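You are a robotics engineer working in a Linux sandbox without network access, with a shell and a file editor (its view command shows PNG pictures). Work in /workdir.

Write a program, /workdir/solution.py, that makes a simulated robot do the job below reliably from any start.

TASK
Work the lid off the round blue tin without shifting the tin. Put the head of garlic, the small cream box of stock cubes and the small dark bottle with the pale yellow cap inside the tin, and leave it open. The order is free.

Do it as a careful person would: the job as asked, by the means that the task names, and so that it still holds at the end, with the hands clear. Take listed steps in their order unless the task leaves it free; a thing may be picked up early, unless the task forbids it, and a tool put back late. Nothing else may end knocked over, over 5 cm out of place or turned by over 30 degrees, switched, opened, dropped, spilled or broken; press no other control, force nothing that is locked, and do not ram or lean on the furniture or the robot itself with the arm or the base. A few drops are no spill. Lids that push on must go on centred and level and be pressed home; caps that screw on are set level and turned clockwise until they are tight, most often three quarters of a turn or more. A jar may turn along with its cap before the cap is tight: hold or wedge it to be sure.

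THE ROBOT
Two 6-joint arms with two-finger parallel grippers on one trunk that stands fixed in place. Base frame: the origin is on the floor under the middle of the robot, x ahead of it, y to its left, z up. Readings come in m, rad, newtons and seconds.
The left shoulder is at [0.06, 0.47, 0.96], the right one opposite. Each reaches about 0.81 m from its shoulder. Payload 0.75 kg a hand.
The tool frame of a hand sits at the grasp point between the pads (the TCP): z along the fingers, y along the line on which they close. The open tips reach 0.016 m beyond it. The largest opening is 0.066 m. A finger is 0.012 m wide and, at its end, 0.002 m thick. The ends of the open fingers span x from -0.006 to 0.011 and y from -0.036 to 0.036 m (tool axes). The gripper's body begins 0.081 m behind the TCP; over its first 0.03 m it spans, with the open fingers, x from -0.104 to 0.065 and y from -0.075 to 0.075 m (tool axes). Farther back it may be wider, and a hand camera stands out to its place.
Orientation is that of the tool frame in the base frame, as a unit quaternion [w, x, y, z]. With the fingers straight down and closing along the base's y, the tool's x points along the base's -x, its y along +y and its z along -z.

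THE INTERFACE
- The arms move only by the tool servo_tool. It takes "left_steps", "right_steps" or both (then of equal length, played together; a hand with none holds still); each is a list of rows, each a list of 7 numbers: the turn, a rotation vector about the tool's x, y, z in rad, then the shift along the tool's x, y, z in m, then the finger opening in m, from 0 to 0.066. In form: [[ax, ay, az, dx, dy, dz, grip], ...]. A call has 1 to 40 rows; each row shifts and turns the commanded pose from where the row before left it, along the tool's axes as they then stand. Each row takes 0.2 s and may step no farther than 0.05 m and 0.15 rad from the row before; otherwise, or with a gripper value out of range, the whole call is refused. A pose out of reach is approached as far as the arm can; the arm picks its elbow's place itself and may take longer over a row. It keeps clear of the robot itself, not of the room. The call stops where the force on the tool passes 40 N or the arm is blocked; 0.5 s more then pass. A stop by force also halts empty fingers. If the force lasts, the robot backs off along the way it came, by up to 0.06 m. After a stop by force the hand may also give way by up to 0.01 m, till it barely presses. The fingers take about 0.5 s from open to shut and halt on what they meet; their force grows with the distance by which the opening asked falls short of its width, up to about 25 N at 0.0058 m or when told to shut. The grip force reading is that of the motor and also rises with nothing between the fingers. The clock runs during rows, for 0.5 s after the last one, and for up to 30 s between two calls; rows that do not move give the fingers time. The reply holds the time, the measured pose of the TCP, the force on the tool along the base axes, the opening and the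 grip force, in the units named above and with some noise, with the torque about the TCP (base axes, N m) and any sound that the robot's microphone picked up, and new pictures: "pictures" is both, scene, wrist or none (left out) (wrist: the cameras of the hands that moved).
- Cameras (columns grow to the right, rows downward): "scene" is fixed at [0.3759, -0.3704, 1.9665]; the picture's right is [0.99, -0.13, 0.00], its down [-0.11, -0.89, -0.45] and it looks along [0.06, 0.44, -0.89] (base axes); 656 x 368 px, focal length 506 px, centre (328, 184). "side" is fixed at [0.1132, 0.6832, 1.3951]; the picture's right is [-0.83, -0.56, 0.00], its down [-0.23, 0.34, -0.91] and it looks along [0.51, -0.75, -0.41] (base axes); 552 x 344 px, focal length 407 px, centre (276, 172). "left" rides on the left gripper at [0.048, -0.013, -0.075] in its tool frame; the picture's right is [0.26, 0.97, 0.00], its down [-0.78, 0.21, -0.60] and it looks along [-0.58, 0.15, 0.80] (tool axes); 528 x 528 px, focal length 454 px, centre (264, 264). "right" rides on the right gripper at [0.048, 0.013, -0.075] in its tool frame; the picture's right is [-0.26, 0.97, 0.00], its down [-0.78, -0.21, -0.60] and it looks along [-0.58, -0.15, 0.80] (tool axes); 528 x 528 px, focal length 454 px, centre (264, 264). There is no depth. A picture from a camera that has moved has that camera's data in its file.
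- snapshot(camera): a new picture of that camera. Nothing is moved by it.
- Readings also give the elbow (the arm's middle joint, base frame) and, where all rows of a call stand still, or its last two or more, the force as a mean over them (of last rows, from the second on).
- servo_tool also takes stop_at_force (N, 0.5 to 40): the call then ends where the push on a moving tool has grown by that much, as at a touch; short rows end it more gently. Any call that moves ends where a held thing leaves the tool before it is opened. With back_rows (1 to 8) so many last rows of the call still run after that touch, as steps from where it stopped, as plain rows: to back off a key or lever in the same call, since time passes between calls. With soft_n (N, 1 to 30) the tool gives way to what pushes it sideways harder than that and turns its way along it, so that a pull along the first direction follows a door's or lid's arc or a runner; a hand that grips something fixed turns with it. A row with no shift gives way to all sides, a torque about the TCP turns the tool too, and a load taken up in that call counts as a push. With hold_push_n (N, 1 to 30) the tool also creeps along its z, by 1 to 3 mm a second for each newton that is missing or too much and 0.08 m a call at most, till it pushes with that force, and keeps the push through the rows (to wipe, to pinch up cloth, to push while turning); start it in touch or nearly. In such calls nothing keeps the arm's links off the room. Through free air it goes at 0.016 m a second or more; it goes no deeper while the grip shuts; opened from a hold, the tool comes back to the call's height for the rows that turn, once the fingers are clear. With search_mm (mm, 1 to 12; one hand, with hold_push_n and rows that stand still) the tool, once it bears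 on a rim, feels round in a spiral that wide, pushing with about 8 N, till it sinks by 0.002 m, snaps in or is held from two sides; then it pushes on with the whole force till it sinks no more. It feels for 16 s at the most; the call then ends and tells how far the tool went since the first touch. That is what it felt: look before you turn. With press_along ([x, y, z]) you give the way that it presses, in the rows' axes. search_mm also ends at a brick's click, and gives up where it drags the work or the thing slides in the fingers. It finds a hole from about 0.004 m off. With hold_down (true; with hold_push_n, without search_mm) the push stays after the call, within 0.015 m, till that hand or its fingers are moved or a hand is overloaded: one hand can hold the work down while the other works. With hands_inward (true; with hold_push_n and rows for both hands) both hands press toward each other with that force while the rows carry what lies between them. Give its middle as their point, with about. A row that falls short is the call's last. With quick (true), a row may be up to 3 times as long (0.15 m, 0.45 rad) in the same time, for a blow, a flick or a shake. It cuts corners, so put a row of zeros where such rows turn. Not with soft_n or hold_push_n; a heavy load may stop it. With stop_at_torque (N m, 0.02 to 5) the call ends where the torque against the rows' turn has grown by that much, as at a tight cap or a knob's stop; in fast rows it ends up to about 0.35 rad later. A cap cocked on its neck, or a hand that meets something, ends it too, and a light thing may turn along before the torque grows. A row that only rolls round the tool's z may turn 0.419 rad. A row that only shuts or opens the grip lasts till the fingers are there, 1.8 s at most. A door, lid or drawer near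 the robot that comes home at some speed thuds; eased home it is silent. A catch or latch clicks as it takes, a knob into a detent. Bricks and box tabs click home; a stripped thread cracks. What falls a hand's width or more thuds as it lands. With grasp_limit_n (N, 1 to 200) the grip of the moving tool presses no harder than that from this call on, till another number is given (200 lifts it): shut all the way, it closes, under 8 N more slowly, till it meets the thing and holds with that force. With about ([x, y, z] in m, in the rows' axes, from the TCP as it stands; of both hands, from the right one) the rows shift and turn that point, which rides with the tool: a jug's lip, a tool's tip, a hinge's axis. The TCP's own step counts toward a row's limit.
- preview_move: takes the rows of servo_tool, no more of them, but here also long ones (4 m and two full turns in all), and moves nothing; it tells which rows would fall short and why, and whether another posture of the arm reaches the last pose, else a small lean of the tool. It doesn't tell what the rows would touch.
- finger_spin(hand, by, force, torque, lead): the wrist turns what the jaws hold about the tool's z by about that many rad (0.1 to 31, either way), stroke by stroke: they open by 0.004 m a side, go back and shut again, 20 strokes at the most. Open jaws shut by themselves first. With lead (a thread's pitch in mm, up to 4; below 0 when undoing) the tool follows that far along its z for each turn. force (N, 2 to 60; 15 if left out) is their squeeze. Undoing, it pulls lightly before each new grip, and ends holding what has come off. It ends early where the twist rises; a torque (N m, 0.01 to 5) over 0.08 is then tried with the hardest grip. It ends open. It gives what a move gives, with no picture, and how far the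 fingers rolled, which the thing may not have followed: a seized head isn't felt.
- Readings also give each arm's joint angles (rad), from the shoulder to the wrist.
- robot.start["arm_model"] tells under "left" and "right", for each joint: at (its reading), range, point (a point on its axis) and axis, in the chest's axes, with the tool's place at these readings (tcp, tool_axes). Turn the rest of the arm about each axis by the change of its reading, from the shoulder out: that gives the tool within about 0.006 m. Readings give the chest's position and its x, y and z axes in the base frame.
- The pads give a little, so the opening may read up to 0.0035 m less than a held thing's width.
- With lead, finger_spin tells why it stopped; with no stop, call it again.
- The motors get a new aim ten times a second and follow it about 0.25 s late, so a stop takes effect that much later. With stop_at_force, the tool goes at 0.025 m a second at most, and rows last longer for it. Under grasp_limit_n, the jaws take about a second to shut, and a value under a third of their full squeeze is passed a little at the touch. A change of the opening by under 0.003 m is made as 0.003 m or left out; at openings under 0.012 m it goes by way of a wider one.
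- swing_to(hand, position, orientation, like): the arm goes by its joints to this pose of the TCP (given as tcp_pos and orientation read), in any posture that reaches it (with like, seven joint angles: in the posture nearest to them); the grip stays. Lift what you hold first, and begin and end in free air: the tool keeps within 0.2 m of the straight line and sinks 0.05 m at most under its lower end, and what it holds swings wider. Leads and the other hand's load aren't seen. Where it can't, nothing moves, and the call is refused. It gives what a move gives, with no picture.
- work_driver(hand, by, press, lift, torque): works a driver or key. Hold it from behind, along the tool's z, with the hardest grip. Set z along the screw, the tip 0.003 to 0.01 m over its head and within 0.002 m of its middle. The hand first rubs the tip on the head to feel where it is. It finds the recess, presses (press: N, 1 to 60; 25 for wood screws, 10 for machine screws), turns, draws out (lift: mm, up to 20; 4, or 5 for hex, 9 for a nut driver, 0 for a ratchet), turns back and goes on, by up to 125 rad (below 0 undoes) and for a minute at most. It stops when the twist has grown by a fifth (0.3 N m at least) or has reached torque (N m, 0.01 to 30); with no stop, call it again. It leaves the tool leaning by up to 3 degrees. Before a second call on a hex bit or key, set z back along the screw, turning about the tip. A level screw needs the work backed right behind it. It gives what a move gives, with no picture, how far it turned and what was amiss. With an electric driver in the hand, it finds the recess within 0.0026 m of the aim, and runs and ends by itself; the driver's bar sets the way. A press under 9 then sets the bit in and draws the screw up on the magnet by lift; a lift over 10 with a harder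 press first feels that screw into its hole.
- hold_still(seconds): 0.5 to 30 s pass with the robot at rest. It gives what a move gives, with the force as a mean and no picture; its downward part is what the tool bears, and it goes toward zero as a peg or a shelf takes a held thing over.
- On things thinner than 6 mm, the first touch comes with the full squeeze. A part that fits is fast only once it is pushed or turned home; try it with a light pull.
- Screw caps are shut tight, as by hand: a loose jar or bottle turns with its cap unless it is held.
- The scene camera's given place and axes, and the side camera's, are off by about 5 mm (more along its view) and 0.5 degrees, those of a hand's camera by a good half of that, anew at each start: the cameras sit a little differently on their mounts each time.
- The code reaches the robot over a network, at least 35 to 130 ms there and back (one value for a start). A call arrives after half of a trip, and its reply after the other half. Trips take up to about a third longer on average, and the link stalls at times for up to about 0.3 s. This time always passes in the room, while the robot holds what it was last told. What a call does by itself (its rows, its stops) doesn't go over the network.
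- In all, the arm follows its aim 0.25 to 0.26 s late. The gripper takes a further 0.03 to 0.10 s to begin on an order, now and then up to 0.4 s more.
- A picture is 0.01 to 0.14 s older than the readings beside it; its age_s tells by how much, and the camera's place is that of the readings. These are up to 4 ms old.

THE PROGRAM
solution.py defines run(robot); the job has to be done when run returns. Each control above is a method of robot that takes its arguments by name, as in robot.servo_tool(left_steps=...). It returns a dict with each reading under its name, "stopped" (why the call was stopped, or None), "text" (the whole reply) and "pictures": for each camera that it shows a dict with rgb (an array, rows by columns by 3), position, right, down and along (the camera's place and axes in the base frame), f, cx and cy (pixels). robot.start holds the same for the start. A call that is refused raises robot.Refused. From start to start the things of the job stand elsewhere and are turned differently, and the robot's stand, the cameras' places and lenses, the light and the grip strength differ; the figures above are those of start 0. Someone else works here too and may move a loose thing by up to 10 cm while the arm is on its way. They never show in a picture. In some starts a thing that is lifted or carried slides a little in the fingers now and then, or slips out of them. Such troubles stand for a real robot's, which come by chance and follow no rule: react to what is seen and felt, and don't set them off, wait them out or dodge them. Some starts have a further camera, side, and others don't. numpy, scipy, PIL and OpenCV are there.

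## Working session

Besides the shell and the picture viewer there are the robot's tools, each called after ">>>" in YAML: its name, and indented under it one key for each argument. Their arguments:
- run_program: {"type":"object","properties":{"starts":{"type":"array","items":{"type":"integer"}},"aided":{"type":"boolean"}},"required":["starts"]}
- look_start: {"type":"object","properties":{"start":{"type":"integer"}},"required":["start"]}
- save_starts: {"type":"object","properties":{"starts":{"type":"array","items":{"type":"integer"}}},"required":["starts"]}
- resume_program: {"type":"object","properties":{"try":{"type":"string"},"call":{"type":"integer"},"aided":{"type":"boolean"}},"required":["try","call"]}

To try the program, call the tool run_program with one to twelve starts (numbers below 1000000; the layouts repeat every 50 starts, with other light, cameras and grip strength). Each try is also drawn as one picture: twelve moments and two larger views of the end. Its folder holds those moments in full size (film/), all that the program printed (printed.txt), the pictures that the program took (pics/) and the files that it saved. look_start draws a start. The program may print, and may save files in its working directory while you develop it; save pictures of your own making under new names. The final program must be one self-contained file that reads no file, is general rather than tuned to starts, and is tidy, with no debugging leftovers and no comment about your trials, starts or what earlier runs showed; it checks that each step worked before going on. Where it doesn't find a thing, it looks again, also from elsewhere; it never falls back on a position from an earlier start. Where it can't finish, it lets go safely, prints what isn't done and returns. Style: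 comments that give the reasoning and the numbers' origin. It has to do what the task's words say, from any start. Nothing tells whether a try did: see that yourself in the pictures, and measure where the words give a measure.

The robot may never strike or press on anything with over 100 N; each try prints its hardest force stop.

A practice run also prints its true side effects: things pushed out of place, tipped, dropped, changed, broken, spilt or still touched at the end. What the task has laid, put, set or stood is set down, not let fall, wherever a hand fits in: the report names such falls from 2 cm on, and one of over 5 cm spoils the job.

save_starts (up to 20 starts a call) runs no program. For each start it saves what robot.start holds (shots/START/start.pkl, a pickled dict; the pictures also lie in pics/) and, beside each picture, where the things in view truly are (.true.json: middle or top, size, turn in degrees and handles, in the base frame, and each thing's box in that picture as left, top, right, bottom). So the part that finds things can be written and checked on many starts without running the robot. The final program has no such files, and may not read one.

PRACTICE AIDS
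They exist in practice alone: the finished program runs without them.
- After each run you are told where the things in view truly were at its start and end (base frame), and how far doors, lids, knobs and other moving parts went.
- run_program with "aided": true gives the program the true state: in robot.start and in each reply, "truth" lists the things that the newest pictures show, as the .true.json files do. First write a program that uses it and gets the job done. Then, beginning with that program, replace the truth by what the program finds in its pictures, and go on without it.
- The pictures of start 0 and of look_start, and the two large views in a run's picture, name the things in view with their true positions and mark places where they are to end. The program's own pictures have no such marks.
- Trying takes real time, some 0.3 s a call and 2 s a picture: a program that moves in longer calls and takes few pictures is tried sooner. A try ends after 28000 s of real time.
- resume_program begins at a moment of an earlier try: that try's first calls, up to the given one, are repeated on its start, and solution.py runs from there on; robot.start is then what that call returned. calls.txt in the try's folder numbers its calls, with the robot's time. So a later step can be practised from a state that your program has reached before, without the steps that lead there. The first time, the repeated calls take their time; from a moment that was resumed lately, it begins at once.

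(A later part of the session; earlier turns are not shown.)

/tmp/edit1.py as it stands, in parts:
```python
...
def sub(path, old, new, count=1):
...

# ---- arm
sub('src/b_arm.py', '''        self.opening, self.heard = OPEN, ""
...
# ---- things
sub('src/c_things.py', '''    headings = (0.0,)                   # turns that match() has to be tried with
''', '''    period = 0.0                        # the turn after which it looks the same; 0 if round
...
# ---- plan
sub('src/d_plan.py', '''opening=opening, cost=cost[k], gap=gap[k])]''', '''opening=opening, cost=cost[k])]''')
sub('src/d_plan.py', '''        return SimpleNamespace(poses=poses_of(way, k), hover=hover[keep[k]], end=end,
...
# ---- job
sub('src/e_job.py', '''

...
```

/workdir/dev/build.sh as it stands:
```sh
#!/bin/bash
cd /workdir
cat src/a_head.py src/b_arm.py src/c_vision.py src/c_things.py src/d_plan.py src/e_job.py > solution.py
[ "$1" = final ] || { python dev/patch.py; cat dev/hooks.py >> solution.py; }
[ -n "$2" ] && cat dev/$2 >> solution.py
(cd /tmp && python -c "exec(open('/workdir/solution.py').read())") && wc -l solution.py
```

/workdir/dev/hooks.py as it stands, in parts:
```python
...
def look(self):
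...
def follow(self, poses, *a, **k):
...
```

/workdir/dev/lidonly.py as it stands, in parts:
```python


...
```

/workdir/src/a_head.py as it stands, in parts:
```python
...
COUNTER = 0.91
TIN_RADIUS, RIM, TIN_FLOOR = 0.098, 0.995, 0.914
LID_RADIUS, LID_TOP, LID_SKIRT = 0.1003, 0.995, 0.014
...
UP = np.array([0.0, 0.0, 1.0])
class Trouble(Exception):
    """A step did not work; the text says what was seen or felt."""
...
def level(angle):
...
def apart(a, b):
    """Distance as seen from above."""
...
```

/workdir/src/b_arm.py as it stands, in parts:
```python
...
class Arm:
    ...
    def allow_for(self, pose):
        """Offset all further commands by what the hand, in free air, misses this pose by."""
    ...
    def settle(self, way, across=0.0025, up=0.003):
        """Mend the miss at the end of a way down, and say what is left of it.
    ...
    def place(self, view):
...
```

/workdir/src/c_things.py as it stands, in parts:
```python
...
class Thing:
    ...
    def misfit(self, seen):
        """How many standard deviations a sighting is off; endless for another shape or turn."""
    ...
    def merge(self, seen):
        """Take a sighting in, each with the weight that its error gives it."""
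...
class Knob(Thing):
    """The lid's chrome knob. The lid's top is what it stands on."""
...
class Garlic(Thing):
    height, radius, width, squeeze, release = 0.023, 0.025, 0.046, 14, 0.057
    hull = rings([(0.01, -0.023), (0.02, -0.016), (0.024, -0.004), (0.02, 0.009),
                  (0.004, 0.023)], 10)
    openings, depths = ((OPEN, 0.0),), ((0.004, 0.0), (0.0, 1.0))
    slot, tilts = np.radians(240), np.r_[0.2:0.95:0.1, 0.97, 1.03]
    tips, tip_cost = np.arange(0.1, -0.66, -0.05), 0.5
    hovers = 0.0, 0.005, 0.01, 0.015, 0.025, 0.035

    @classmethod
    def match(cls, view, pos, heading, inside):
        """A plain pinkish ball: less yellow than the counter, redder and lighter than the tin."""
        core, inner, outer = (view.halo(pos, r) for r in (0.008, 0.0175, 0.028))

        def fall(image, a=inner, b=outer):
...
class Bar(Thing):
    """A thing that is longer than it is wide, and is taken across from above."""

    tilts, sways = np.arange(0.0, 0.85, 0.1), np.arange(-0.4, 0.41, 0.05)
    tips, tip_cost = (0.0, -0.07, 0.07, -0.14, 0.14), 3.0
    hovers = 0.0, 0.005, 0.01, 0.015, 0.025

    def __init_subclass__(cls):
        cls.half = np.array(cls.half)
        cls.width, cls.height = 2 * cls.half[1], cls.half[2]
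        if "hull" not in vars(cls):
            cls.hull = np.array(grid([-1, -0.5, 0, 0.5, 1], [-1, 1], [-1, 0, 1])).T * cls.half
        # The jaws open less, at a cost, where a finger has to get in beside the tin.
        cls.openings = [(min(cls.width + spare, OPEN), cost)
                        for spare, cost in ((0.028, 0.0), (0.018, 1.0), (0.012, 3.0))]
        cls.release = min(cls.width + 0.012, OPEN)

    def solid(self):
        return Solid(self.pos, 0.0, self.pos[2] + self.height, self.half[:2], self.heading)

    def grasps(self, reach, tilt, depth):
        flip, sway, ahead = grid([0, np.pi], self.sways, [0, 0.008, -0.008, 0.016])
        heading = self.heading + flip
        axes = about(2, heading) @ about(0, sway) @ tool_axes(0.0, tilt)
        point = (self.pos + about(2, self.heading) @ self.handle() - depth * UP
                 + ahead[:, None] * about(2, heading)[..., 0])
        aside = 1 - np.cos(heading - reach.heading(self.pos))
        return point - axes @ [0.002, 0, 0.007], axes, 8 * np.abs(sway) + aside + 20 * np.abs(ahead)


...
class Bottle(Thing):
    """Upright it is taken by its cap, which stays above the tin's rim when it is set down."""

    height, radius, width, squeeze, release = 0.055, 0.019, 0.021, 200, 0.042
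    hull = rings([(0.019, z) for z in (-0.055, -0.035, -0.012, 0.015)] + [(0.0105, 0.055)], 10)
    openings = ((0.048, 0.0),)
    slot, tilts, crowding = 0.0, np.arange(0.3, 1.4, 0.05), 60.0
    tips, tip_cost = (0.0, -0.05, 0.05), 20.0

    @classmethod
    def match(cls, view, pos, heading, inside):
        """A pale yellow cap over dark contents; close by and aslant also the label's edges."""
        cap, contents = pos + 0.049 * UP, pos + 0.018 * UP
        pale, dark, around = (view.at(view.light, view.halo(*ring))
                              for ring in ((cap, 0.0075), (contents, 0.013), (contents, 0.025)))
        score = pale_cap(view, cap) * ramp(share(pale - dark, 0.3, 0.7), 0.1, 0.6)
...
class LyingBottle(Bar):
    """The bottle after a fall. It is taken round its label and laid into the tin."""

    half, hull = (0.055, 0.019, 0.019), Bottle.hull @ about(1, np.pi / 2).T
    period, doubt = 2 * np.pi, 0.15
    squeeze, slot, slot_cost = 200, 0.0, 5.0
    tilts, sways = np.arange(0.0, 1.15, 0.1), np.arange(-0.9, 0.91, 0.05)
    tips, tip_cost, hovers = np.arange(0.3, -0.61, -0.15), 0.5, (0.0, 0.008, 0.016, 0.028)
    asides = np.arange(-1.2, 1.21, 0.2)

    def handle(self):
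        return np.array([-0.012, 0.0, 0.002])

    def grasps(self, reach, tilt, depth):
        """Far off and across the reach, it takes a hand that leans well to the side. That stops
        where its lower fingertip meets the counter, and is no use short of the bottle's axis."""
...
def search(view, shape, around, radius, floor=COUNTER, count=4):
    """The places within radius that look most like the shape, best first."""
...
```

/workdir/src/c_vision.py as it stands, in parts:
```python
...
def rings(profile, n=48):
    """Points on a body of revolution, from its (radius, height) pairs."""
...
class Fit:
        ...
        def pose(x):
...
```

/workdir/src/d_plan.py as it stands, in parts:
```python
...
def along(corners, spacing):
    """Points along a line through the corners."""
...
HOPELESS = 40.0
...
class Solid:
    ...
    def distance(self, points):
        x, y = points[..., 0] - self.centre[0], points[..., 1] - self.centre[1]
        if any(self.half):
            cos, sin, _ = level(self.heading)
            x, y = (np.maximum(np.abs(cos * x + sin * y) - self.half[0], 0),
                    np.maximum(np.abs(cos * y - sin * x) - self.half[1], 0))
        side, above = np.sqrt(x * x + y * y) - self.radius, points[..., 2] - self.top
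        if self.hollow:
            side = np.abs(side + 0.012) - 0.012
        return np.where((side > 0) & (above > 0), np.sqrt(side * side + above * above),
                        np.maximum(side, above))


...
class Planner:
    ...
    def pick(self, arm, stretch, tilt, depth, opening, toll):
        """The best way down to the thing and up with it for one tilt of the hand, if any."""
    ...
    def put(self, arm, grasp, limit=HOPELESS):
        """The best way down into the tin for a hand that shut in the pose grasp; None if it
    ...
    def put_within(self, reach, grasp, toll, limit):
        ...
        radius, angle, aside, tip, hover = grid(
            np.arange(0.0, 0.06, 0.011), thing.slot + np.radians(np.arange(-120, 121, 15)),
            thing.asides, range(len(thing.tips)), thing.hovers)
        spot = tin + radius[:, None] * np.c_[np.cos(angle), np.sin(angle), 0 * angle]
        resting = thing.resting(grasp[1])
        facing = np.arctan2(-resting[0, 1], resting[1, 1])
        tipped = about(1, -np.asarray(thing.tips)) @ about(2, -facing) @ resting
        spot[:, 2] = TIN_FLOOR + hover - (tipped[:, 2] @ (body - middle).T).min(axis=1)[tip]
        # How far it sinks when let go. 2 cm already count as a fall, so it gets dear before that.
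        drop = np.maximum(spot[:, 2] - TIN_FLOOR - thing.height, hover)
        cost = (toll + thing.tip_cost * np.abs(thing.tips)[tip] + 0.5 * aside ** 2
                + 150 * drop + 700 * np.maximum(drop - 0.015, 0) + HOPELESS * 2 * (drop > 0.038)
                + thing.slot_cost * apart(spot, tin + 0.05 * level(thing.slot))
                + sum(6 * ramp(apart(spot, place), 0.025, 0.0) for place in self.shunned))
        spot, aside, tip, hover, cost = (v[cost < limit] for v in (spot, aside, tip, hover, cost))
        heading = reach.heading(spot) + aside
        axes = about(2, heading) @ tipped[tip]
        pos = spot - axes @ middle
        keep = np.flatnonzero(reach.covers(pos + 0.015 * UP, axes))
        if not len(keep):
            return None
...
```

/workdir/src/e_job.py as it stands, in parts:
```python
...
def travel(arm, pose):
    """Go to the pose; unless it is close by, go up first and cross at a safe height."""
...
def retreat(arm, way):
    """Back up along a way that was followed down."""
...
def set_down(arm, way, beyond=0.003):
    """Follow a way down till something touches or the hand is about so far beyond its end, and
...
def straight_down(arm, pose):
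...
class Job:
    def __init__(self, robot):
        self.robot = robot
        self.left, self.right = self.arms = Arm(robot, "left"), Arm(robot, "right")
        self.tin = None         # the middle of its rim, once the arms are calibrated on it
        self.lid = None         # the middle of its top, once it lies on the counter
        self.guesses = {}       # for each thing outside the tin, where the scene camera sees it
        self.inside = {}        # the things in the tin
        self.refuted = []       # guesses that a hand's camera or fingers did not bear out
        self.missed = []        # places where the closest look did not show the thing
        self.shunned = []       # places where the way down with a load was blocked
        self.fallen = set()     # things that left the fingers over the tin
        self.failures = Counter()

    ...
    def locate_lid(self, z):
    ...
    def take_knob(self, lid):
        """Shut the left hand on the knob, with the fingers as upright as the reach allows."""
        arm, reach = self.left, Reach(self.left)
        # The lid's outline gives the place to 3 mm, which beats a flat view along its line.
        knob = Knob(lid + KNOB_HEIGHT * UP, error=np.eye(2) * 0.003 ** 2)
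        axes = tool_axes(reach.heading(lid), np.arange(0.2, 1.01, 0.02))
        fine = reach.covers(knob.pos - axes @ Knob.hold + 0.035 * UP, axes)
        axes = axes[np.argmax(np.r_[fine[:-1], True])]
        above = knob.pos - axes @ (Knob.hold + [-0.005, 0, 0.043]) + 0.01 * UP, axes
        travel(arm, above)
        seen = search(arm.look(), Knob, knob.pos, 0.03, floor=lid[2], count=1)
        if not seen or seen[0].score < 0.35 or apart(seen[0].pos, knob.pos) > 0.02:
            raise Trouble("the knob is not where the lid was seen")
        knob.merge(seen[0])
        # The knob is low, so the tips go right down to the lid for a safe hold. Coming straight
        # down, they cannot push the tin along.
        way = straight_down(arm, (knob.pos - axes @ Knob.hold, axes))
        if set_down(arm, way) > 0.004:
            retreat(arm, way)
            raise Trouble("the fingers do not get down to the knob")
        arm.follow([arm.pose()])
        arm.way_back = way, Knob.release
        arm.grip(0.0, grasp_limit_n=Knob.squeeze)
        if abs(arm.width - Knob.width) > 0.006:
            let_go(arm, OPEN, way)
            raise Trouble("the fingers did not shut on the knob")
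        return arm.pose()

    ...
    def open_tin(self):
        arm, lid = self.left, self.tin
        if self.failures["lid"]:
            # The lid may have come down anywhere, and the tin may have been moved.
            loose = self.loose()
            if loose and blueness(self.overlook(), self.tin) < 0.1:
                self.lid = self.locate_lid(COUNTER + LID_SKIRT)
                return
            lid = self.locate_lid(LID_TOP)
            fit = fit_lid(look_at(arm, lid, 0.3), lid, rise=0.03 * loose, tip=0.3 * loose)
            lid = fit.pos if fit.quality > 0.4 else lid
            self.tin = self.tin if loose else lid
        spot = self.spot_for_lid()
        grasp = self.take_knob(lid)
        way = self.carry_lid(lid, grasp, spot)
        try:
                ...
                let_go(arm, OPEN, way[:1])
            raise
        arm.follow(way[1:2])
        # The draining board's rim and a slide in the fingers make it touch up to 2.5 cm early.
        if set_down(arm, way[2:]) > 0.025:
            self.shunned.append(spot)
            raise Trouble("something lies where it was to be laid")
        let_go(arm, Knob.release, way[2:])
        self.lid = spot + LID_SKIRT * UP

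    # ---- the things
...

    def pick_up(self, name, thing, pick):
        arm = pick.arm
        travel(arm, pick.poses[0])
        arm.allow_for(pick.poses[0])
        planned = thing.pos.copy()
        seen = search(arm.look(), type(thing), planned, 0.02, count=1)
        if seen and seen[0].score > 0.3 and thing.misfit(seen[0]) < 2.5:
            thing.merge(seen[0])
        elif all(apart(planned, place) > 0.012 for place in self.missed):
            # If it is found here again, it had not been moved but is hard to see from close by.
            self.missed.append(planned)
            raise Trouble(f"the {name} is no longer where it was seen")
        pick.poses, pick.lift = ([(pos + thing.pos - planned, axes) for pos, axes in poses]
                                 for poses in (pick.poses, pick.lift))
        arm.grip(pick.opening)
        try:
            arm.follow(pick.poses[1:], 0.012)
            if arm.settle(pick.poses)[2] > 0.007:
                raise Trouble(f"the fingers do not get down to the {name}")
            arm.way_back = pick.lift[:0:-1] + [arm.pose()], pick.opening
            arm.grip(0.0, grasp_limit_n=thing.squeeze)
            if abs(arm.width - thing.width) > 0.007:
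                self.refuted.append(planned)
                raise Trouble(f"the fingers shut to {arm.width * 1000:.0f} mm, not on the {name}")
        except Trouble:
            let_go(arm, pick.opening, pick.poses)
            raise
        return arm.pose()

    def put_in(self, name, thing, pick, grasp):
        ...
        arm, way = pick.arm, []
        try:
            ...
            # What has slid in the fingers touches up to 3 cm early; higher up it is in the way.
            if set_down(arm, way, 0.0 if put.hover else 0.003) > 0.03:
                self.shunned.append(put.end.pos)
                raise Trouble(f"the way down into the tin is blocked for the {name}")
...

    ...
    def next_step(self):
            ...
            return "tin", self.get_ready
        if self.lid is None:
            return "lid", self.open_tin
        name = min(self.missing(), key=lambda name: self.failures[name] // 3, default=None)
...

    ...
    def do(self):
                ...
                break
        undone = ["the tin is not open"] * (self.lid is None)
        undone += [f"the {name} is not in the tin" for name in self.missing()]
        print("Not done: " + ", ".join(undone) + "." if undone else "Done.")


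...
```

View /workdir/dev/m.png

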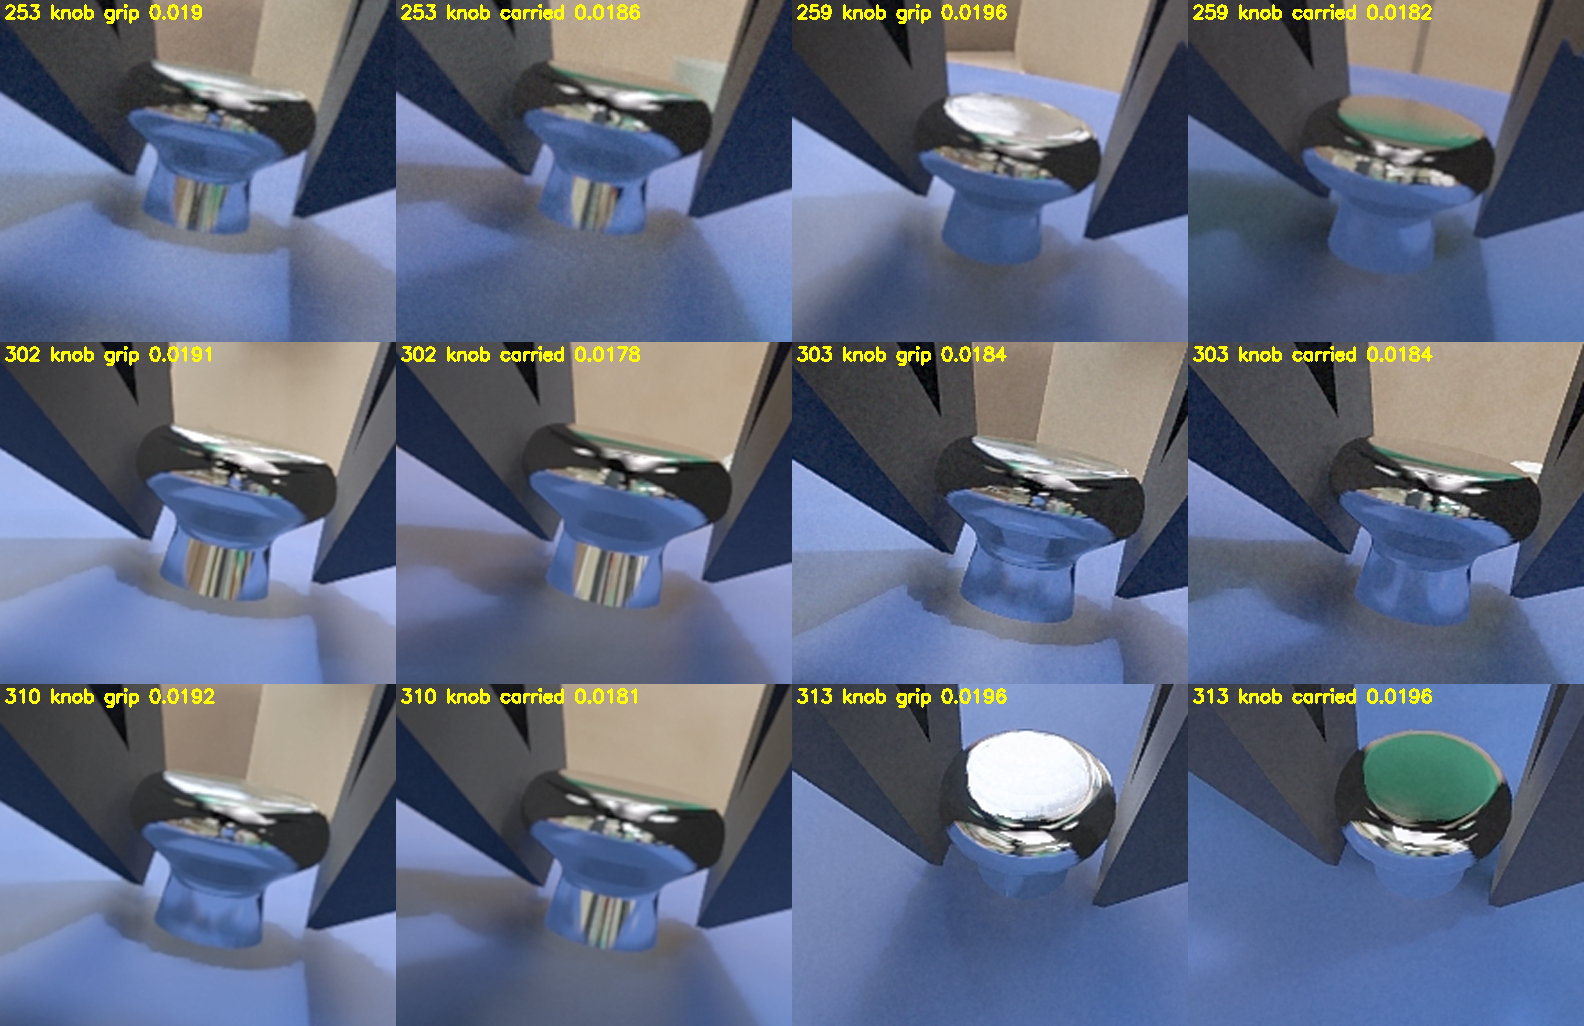

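```bash
cd /workdir && cat > /tmp/e11.py <<'EOF'
exec(open('/tmp/edit1.py').read().split('# ---- arm')[0])
sub('src/e_job.py', '''        # The knob is low, so the tips go right down to the lid for a safe hold. Coming straight
        # down, they cannot push the tin along.
        way = straight_down(arm, (knob.pos - axes @ Knob.hold, axes))
        if set_down(arm, way) > 0.004:
            retreat(arm, way)
            raise Trouble("the fingers do not get down to the knob")
        arm.follow([arm.pose()])
''', '''        # The knob is so low that the tips have to rest on the lid for a safe hold. 8 mm of push
        # make sure of that despite friction; straight down, they cannot shift the tin.
        pos = knob.pos - axes @ Knob.hold
        way = straight_down(arm, (pos, axes))
        arm.follow(way[:2], 0.015)
        arm.settle(way[:2])
        arm.follow([way[2], (pos - 0.008 * UP, axes)], 0.003)
        if arm.pose()[0][2] > pos[2] + 0.007:
            retreat(arm, way)
            raise Trouble("the fingers do not get down to the knob")
''')
sub('src/d_plan.py', '''        if any(self.half):
            cos, sin, _ = level(self.heading)
            x, y = (np.maximum(np.abs(cos * x + sin * y) - self.half[0], 0),
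                    np.maximum(np.abs(cos * y - sin * x) - self.half[1], 0))
        side, above = np.sqrt(x * x + y * y) - self.radius, points[..., 2] - self.top
''', '''        within = 0.0
        if any(self.half):
            cos, sin, _ = level(self.heading)
            x, y = np.abs(cos * x + sin * y) - self.half[0], np.abs(cos * y - sin * x) - self.half[1]
            x, y, within = np.maximum(x, 0), np.maximum(y, 0), np.minimum(np.maximum(x, y), 0)
        side, above = np.sqrt(x * x + y * y) + within - self.radius, points[..., 2] - self.top
''')
sub('src/c_things.py', '''    hull = rings([(0.019, z) for z in (-0.055, -0.035, -0.012, 0.015)] + [(0.0105, 0.055)], 10)
''', '''    hull = rings([(0.019, z) for z in np.linspace(-0.055, 0.02, 5)]
                 + [(0.0105, 0.038), (0.0105, 0.055)], 10)
''')
# the lid may be lost although the tin is open
sub('src/e_job.py', '''        self.lid = None         # the middle of its top, once it lies on the counter
''', '''        self.open = False
        self.lid = None         # the middle of its top, once it lies on the counter
''')
sub('src/e_job.py', '''                self.lid = self.locate_lid(COUNTER + LID_SKIRT)
''', '''                self.open = True
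                self.lid = self.locate_lid(COUNTER + LID_SKIRT)
''')
sub('src/e_job.py', '''        self.lid = spot + LID_SKIRT * UP
''', '''        self.open, self.lid = True, spot + LID_SKIRT * UP
''')
sub('src/e_job.py', '''            self.lid = None
            raise Trouble("the lid still covers the tin")''', '''            self.open, self.lid = False, None
            raise Trouble("the lid still covers the tin")''')
sub('src/e_job.py', '''        if self.lid is None:
            return "lid", self.open_tin''', '''        if not self.open:
            return "lid", self.open_tin''')
sub('src/e_job.py', '''        undone = ["the tin is not open"] * (self.lid is None)
''', '''        undone = ["the lid is lost" if self.open else "the tin is not open"] * (self.lid is None)
''')
EOF
python /tmp/e11.py; awk 'length>100 {print FILENAME": "FNR": "$0}' src/*.py; cat dev/t26.py; cat dev/lib.py | head -40
```

```text
src/d_plan.py: 44:             x, y = np.abs(cos * x + sin * y) - self.half[0], np.abs(cos * y - sin * x) - self.half[1]
# Monte Carlo of the planner on fallen and moved things
import json,time,os
from lib import *
class R: start={s+k:v for s in SHOULDER for k,v in (('_joint angles',[0,0,0,1,0,1,0]),('_width',.066))}
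arms=[Arm(R,s) for s in SHOULDER]
LAY=json.load(open('dev/layouts.json'))
mode=sys.argv[1]; rng=np.random.default_rng(int(sys.argv[2]) if sys.argv[2:] else 0)
def near(cls,l,tin,heading,r=0.08):
    while True:
        p=np.r_[np.array(l[:2])+r*np.sqrt(rng.random())*level(rng.random()*7)[:2],COUNTER+cls.height]; t=cls(p,heading)
        h=p+t.hull@about(2,heading).T
        if apart(h,tin).min()>TIN_RADIUS+0.002 and p[0]>tin[0]-0.145 and p[0]<tin[0]+0.27: return t
for s,l in LAY.items():
    tin=np.r_[l['tin'],RIM]
    T=[c(np.r_[l[k][:2],z],np.radians(l[k][2])) for c,k,z in ((Box,'box',.935),(Garlic,'gar',.933),(Bottle,'bot',.965))]
    if 'f' in mode: T[0]=near(FlatBox,l['box'],tin,rng.random()*np.pi)
    if 't' in mode: T[0]=near(TallBox,l['box'],tin,rng.random()*np.pi)
    if 'b' in mode: T[0]=near(Box,l['box'],tin,rng.random()*np.pi,.1)
    if 'g' in mode: T[1]=near(Garlic,l['gar'],tin,0,.1)
    if 'u' in mode: T[2]=near(Bottle,l['bot'],tin,0,.1)
    if 'l' in mode: T[2]=near(LyingBottle,l['bot'],tin,rng.random()*2*np.pi)
    o=f'{s:>2}'; t0=time.time()
    for i,t in enumerate(T):
        P=Planner(t,tin,[u.solid() for u in T if u is not t],[])
        p=P.whole_move(arms)
        if not p: o+=f' | NONE at {t.pos[:2].round(2)} h{np.degrees(t.heading):.0f} wall {1000*(apart(t.pos+t.hull@about(2,t.heading).T,tin).min()-TIN_RADIUS):.0f}'; continue
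        q=P.put(p.arm,p.poses[-1]); T[i]=q.end; d=q.end.pos-tin
        tl=lambda A:np.degrees(np.arccos(-A[2,2]))
        o+=f' | {p.arm.side[0]} {p.cost:4.1f}+{q.cost:4.1f} t{tl(p.poses[-1][1]):2.0f} g{p.gap*1000:3.0f},{q.gap*1000:3.0f} h{q.hover*1000:2.0f},{q.drop*1000:2.0f} r{np.hypot(*d[:2])*1000:2.0f}@{np.degrees(np.arctan2(d[1],d[0])):4.0f}'
    print(o,f'{time.time()-t0:.0f}s',flush=True)
import json,pickle,glob,sys
import numpy as np,cv2
from PIL import Image
src=''.join(open(f'/workdir/src/{n}.py').read() for n in 'a_head b_arm c_vision c_things d_plan e_job'.split())
sys.path.insert(0,"/workdir/dev"); from patch import patch; exec(patch(src))
np.set_printoptions(precision=4,suppress=True,linewidth=200)
def load(path):
    j=json.load(open(path+'.json')); j['rgb']=np.array(Image.open(path+'.png').convert('RGB')); return View(j)
def logview(e):
    v=View(e['pic'])
    if e['cam'] in('left','right') and 'offset' in e:
        a=Arm.__new__(Arm); a.side=e['cam']; a.offset=e['offset']; a.shift=e['shift']; a.eye_error=e['eye_error']
        pos,axes=forward(a.side,e['joints']); v.joints=e['joints']; v.mount=(v.eye-pos)@axes,v.axes@axes; a.place(v); v.hide_fingers(e['width'])
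    return v
```

```bash
cd /workdir && cat > /tmp/e12.py <<'EOF'
exec(open('/tmp/edit1.py').read().split('# ---- arm')[0])
sub('src/d_plan.py', '''            x, y = np.abs(cos * x + sin * y) - self.half[0], np.abs(cos * y - sin * x) - self.half[1]
''', '''            x, y = (np.abs(cos * x + sin * y) - self.half[0],
                    np.abs(cos * y - sin * x) - self.half[1])
''')
EOF
python /tmp/e12.py; (python dev/t26.py n 0 > /tmp/mc_n.txt 2>&1 &  python dev/t26.py l 1 > /tmp/mc_l.txt 2>&1; wait); cat /tmp/mc_n.txt; cut -d'|' -f1,4 /tmp/mc_l.txt
```

```text
 0 | l  1.7+ 1.5 t17 g 27, 12 h 0, 0 r33@ 115 | l  0.7+ 2.2 t46 g 12, 11 h 0, 2 r44@ -60 | l  2.0+ 1.3 t66 g 80, 11 h 0, 0 r55@  15 5s
 1 | l  1.2+ 0.9 t 0 g 29, 15 h 0, 0 r44@ 115 | l  1.0+ 1.2 t29 g 12, 16 h 0, 0 r44@ -75 | l  0.0+ 0.6 t52 g 72, 18 h 0, 0 r55@   0 4s
 2 | r  1.7+ 3.3 t46 g 22, 11 h 0, 5 r44@  85 | r  1.0+ 1.1 t23 g 12, 18 h 0, 2 r44@-120 | l  0.0+ 2.2 t69 g 75, 12 h 0, 1 r44@ -15 4s
 3 | l  1.8+ 4.1 t34 g 35, 10 h15,15 r33@ 130 | r  0.8+ 2.7 t34 g 12,  8 h 0, 1 r44@-135 | l  0.0+ 0.9 t63 g 78, 15 h 0, 0 r44@ -15 3s
 4 | l  0.8+ 0.9 t 0 g 29, 15 h 0, 0 r44@ 115 | l  0.7+ 1.5 t52 g 13, 20 h 0, 2 r44@ -75 | l  0.0+ 0.6 t43 g 53, 18 h 0, 0 r55@   0 3s
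 5 | l  1.4+ 3.4 t29 g 14,  6 h 0, 2 r33@ 115 | r  1.0+ 1.5 t23 g 12, 15 h 0, 1 r55@-135 | l  0.1+ 0.7 t54 g 38, 17 h 0, 0 r55@   0 3s
 6 | l  1.2+ 3.4 t29 g 27,  6 h 0, 2 r33@ 115 | r  0.9+ 1.6 t29 g 12, 14 h 0, 1 r44@-105 | l  0.0+ 0.7 t54 g 68, 17 h 0, 0 r55@   0 4s
 7 | l  1.7+ 1.1 t 6 g 19, 22 h 0, 0 r33@ 115 | l  1.5+ 1.7 t59 g 15, 18 h 0, 2 r55@ -75 | l  0.0+ 0.5 t49 g 80, 20 h 0, 0 r55@   0 5s
 8 | l  0.4+ 5.6 t40 g 27,  6 h10,15 r33@ 130 | r  1.5+ 9.0 t34 g 15,  3 h10,12 r44@-135 | l  0.0+ 0.8 t63 g 85, 18 h 0, 0 r44@ -15 5s
 9 | l  1.1+ 3.4 t29 g 27,  6 h 0, 2 r33@ 115 | r  1.0+ 1.5 t11 g 13, 12 h 0, 2 r55@-120 | l  0.0+ 0.7 t54 g 91, 17 h 0, 0 r55@   0 4s
10 | l  2.4+ 4.1 t34 g 35, 10 h15,15 r33@ 130 | r  0.8+ 2.9 t34 g 12,  7 h 0, 2 r44@-135 | l  0.1+ 1.2 t66 g 47, 11 h 0, 0 r44@ -15 4s
11 | l  6.2+ 3.8 t24 g  6,  9 h 0, 5 r22@ 145 | r  0.7+ 2.7 t40 g 12, 10 h 0, 2 r44@-120 | l  0.3+ 0.6 t52 g 22, 18 h 0, 0 r55@   0 4s
12 | l  0.9+ 2.7 t23 g 27,  9 h 5, 5 r33@ 130 | r  1.8+ 4.6 t23 g 16,  6 h10,12 r44@-120 | l  0.0+ 0.6 t57 g 73, 20 h 0, 0 r55@   0 5s
13 | l  1.0+ 1.1 t 6 g 23, 22 h 0, 0 r33@ 115 | l  3.4+ 1.8 t56 g 10, 18 h 0, 2 r55@ -75 | l  0.0+ 0.5 t43 g 53, 20 h 0, 0 r55@   0 6s
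14 | l  0.6+ 1.5 t17 g 27, 12 h 0, 0 r33@ 115 | r  1.1+ 2.0 t11 g 13, 10 h 0, 1 r44@-120 | l  0.0+ 0.5 t54 g 69, 20 h 0, 0 r55@   0 3s
15 | l  1.2+ 0.9 t 0 g 29, 15 h 0, 0 r44@ 115 | l  0.6+ 1.5 t52 g 13, 20 h 0, 1 r44@ -75 | l  0.0+ 0.6 t43 g 63, 18 h 0, 0 r55@   0 4s
16 | l  0.9+ 1.0 t 6 g 28, 23 h 0, 0 r33@ 115 | l  0.6+ 1.8 t59 g 13, 18 h 0, 2 r55@ -75 | l  0.1+ 0.5 t52 g 45, 21 h 0, 0 r55@   0 3s
17 | l  0.7+ 1.5 t17 g 27, 12 h 0, 0 r33@ 115 | r  0.8+ 2.5 t40 g 12,  9 h 0, 1 r44@-120 | l  0.2+ 0.5 t54 g 30, 20 h 0, 0 r55@   0 3s
18 | l  0.6+ 2.7 t23 g 27,  9 h 5, 5 r33@ 130 | r  1.1+ 5.3 t11 g 13,  7 h15,15 r44@-120 | l  0.3+ 0.6 t57 g 23, 20 h 0, 0 r55@   0 5s
19 | l  0.8+ 1.0 t 6 g 28, 23 h 0, 0 r33@ 115 | r  0.9+ 5.2 t34 g 12,  5 h 0, 2 r33@-120 | l  0.0+ 0.5 t52 g 88, 20 h 0, 0 r55@   0 4s
 0 | l  0.5+18.6 t57 g 14,  2 h 0,22 r44@  30 7s
 1 | l  1.0+ 6.3 t23 g 14,  4 h 0, 8 r44@  30 6s
 2 | NONE at [0.68 0.04] h198 wall 132 4s
 3 | NONE at [0.69 0.07] h194 wall 93 4s
 4 | l  1.2+ 8.2 t40 g 14,  3 h 0,15 r44@  30 6s
 5 | l  0.6+25.1 t40 g 14, -1 h16,16 r33@ -15 5s
 6 | l  2.4+22.7 t63 g  7,  5 h16,30 r44@   0 7s
 7 | l  2.3+12.8 t52 g  8,  4 h 0,21 r44@   0 8s
 8 | l  4.7+29.5 t63 g  6,  2 h16,31 r33@ -15 7s
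 9 | l  1.5+22.7 t63 g  7,  5 h16,30 r44@   0 6s
10 | NONE at [ 0.64 -0.01] h224 wall 14 4s
11 | l  3.3+19.3 t52 g  7, -0 h 0,21 r44@  60 6s
12 | l 13.0+11.5 t36 g  1,  2 h 8,15 r44@  30 7s
13 | l  6.5+ 9.8 t33 g  4,  2 h 0,15 r44@  15 9s
14 | NONE at [0.67 0.03] h53 wall 87 3s
15 | l  1.2+ 9.5 t40 g 14,  3 h 0,14 r44@   0 7s
16 | l 14.5+ 9.4 t38 g  2,  3 h 8,15 r44@  15 5s
17 | l  1.5+15.1 t63 g  7,  4 h 0,21 r44@ -15 4s
18 | NONE at [0.7  0.02] h232 wall 67 5s
19 | l  4.0+10.2 t36 g  7,  3 h 8,16 r44@   0 7s
```

```bash
cd /workdir && cat > /tmp/e13.py <<'EOF'
exec(open('/tmp/edit1.py').read().split('# ---- arm')[0])
sub('src/d_plan.py', '''        # How far it sinks when let go. 2 cm already count as a fall, so it gets dear before that.
        drop = np.maximum(spot[:, 2] - TIN_FLOOR - thing.height, hover)
        cost = (toll + thing.tip_cost * np.abs(thing.tips)[tip] + 0.5 * aside ** 2
                + 150 * drop + 700 * np.maximum(drop - 0.015, 0) + HOPELESS * 2 * (drop > 0.038)
''', '''        # 2 cm already count as a fall, so letting go above the floor gets dear before that.
        cost = (toll + thing.tip_cost * np.abs(thing.tips)[tip] + 0.5 * aside ** 2
                + 150 * hover + 700 * np.maximum(hover - 0.015, 0)
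''')
sub('src/c_things.py', "tips, tip_cost = (0.0, -0.07, 0.07, -0.14, 0.14), 3.0", "tips, tip_cost = (0.0, -0.07, 0.07, -0.14, 0.14), 7.0")
sub('src/c_things.py', "tips, tip_cost = (0.0, -0.05, 0.05), 20.0", "tips, tip_cost = (0.0, -0.05, 0.05), 23.0")
sub('src/c_things.py', "tips, tip_cost = np.arange(0.1, -0.66, -0.05), 0.5", "tips, tip_cost = np.arange(0.1, -0.66, -0.05), 1.0")
sub('src/c_things.py', "tips, tip_cost, hovers = np.arange(0.3, -0.61, -0.15), 0.5, (0.0, 0.008, 0.016, 0.028)", "tips, tip_cost, hovers = np.arange(0.3, -0.76, -0.15), 4.0, (0.0, 0.008, 0.015, 0.025)")
EOF
python /tmp/e13.py; (python dev/t26.py n 0 > /tmp/mc_n.txt 2>&1 &  python dev/t26.py l 1 > /tmp/mc_l.txt 2>&1; wait); cat /tmp/mc_n.txt; cut -d'|' -f1,4 /tmp/mc_l.txt
```

```text
 0 | l  1.7+ 1.5 t17 g 27, 12 h 0, 0 r33@ 115 | l  0.7+ 2.1 t46 g 12, 11 h 0, 2 r44@ -60 | l  2.0+ 1.3 t66 g 80, 11 h 0, 0 r55@  15 4s
 1 | l  1.2+ 0.9 t 0 g 29, 15 h 0, 0 r44@ 115 | l  0.7+ 1.3 t40 g 12, 15 h 0, 1 r44@ -75 | l  0.0+ 0.6 t52 g 72, 18 h 0, 0 r55@   0 4s
 2 | r  1.7+ 3.2 t46 g 22, 11 h 0, 5 r44@  85 | r  1.1+ 0.9 t11 g 13, 17 h 0, 2 r44@-120 | l  0.0+ 2.2 t69 g 75, 12 h 0, 1 r44@ -15 3s
 3 | l  1.8+ 4.1 t34 g 35, 10 h15,15 r33@ 130 | r  1.1+ 2.5 t11 g 13,  8 h 0, 1 r44@-135 | l  0.0+ 0.9 t63 g 78, 15 h 0, 0 r44@ -15 3s
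 4 | l  0.8+ 0.9 t 0 g 29, 15 h 0, 0 r44@ 115 | l  0.7+ 1.6 t52 g 13, 15 h 0, 2 r44@ -75 | l  0.0+ 0.6 t43 g 53, 18 h 0, 0 r55@   0 3s
 5 | l  1.4+ 3.3 t29 g 14,  6 h 0, 2 r33@ 115 | r  1.1+ 1.4 t11 g 13, 12 h 0, 2 r44@-120 | l  0.1+ 0.7 t54 g 38, 17 h 0, 0 r55@   0 3s
 6 | l  1.2+ 3.3 t29 g 27,  6 h 0, 2 r33@ 115 | r  1.1+ 1.5 t11 g 13, 12 h 0, 2 r55@-120 | l  0.0+ 0.7 t54 g 68, 17 h 0, 0 r55@   0 3s
 7 | l  1.7+ 1.1 t 6 g 19, 22 h 0, 0 r33@ 115 | l  1.5+ 1.8 t59 g 15, 18 h 0, 2 r55@ -75 | l  0.0+ 0.5 t49 g 80, 20 h 0, 0 r55@   0 5s
 8 | l  0.5+ 5.2 t29 g 27,  7 h15,17 r33@ 130 | r  1.5+ 8.8 t34 g 15,  3 h10,12 r44@-135 | l  0.0+ 0.8 t63 g 85, 18 h 0, 0 r44@ -15 4s
 9 | l  1.1+ 3.3 t29 g 27,  6 h 0, 2 r33@ 115 | r  1.0+ 1.4 t11 g 13, 12 h 0, 2 r55@-120 | l  0.0+ 0.7 t54 g 91, 17 h 0, 0 r55@   0 4s
10 | l  2.4+ 4.1 t34 g 35, 10 h15,15 r33@ 130 | r  0.8+ 3.0 t34 g 12,  7 h 0, 2 r44@-135 | l  0.1+ 1.2 t66 g 47, 11 h 0, 0 r44@ -15 4s
11 | l  6.2+ 3.7 t24 g  6,  9 h 0, 5 r22@ 145 | r  1.0+ 2.4 t23 g 12, 10 h 0, 2 r44@-120 | l  0.3+ 0.6 t52 g 22, 18 h 0, 0 r55@   0 4s
12 | l  0.9+ 2.7 t23 g 27,  9 h 5, 5 r33@ 130 | r  1.0+ 5.0 t23 g 12,  7 h15,17 r44@-120 | l  0.0+ 0.6 t57 g 73, 20 h 0, 0 r55@   0 5s
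13 | l  1.0+ 1.1 t 6 g 23, 22 h 0, 0 r33@ 115 | l  3.4+ 1.8 t56 g 10, 18 h 0, 2 r55@ -75 | l  0.0+ 0.5 t43 g 53, 20 h 0, 0 r55@   0 6s
14 | l  0.6+ 1.5 t17 g 27, 12 h 0, 0 r33@ 115 | r  1.0+ 1.9 t17 g 12, 10 h 0, 2 r44@-120 | l  0.0+ 0.5 t54 g 69, 20 h 0, 0 r55@   0 3s
15 | l  1.2+ 0.9 t 0 g 29, 15 h 0, 0 r44@ 115 | l  0.6+ 1.5 t52 g 13, 15 h 0, 2 r44@ -75 | l  0.0+ 0.6 t43 g 63, 18 h 0, 0 r55@   0 4s
16 | l  0.9+ 1.0 t 6 g 28, 23 h 0, 0 r33@ 115 | l  0.6+ 1.8 t59 g 13, 18 h 0, 2 r55@ -75 | l  0.1+ 0.5 t52 g 45, 21 h 0, 0 r55@   0 3s
17 | l  0.7+ 1.5 t17 g 27, 12 h 0, 0 r33@ 115 | r  1.3+ 1.9 t11 g 13, 10 h 0, 1 r44@-120 | l  0.2+ 0.5 t54 g 30, 20 h 0, 0 r55@   0 3s
18 | l  0.6+ 2.7 t23 g 27,  9 h 5, 5 r33@ 130 | r  1.1+ 5.1 t17 g 12,  7 h15,16 r44@-120 | l  0.3+ 0.6 t57 g 23, 20 h 0, 0 r55@   0 5s
19 | l  0.8+ 1.0 t 6 g 28, 23 h 0, 0 r33@ 115 | r  0.9+ 5.1 t34 g 12,  5 h 0, 2 r33@-120 | l  0.0+ 0.5 t52 g 88, 20 h 0, 0 r55@   0 4s
 0 | l  1.6+ 7.5 t63 g  7,  7 h15,43 r44@  45 6s
 1 | l  0.6+ 5.4 t46 g 14,  7 h 0,28 r44@  30 6s
 2 | NONE at [0.68 0.04] h198 wall 132 4s
 3 | l 18.5+14.8 t64 g -0,  0 h15,30 r44@  45 4s
 4 | l  1.1+ 5.2 t57 g 14,  8 h 0,32 r44@  30 5s
 5 | l  2.7+13.7 t57 g  8,  2 h15,30 r44@  30 5s
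 6 | l  2.4+12.0 t63 g  7,  4 h15,29 r44@   0 7s
 7 | l  0.9+ 6.9 t46 g 14,  9 h15,36 r44@  15 7s
 8 | l  4.7+18.1 t63 g  6,  1 h15,30 r33@ -15 7s
 9 | l  1.5+12.0 t63 g  7,  4 h15,29 r44@   0 6s
10 | NONE at [ 0.64 -0.01] h224 wall 14 4s
11 | l  3.3+11.5 t52 g  7,  4 h15,36 r55@  75 6s
12 | l 13.0+11.3 t36 g  1,  2 h 8,15 r44@  30 7s
13 | l  1.5+ 6.0 t57 g 14,  6 h 0,32 r44@  15 7s
14 | NONE at [0.67 0.03] h53 wall 87 3s
15 | l  1.1+ 4.9 t57 g 14, 10 h 0,26 r44@  15 6s
16 | l 14.5+ 7.3 t38 g  2,  5 h15,22 r44@  15 6s
17 | l  1.5+ 7.6 t63 g  7,  7 h15,36 r44@  15 5s
18 | NONE at [0.7  0.02] h232 wall 67 5s
19 | l  1.2+ 6.0 t57 g 14,  9 h 8,36 r44@  15 6s
```

```bash
cd /workdir && cat > /tmp/e14.py <<'EOF'
exec(open('/tmp/edit1.py').read().split('# ---- arm')[0])
sub('src/e_job.py', '''    def pick_up(self, name, thing, pick):
        arm = pick.arm
        travel(arm, pick.poses[0])
        arm.allow_for(pick.poses[0])
        planned = thing.pos.copy()
        seen = search(arm.look(), type(thing), planned, 0.02, count=1)
        if seen and seen[0].score > 0.3 and thing.misfit(seen[0]) < 2.5:
            thing.merge(seen[0])
        elif all(apart(planned, place) > 0.012 for place in self.missed):
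            # If it is found here again, it had not been moved but is hard to see from close by.
            self.missed.append(planned)
            raise Trouble(f"the {name} is no longer where it was seen")
''', '''    def look_closely(self, name, thing, arm):
        """Make sure that the thing is still there, and refine its place."""
        seen = search(arm.look(), type(thing), thing.pos, 0.02, count=1)
        if seen and seen[0].score > 0.3 and thing.misfit(seen[0]) < 2.5:
            thing.merge(seen[0])
        elif all(apart(thing.pos, place) > 0.012 for place in self.missed):
            # If it is found here again, it had not been moved but is hard to see from close by.
            self.missed.append(thing.pos)
            raise Trouble(f"the {name} is no longer where it was seen")

    def pick_up(self, name, thing, pick):
        arm, planned = pick.arm, thing.pos.copy()
        travel(arm, pick.poses[0])
        arm.allow_for(pick.poses[0])
        # A lying bottle is seen end on from here, and shows too little.
        if type(thing) is not LyingBottle:
            self.look_closely(name, thing, arm)
''')
sub('src/e_job.py', '''            if set_down(arm, way, 0.0 if put.hover else 0.003) > 0.03:
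''', '''            # But a lying bottle that has found no room beside the box (5 cm) may rest on it.
            on_top = type(thing) is LyingBottle and self.failures[name] > 1
            height = set_down(arm, way, 0.0 if put.hover else 0.003)
            if height > (0.053 - put.hover if on_top else 0.03):
''')
EOF
python /tmp/e14.py; awk 'length>100 {print FILENAME": "FNR": "$0}' src/*.py; dev/build.sh hooks lidonly.py
```

```text
1769 solution.py
```

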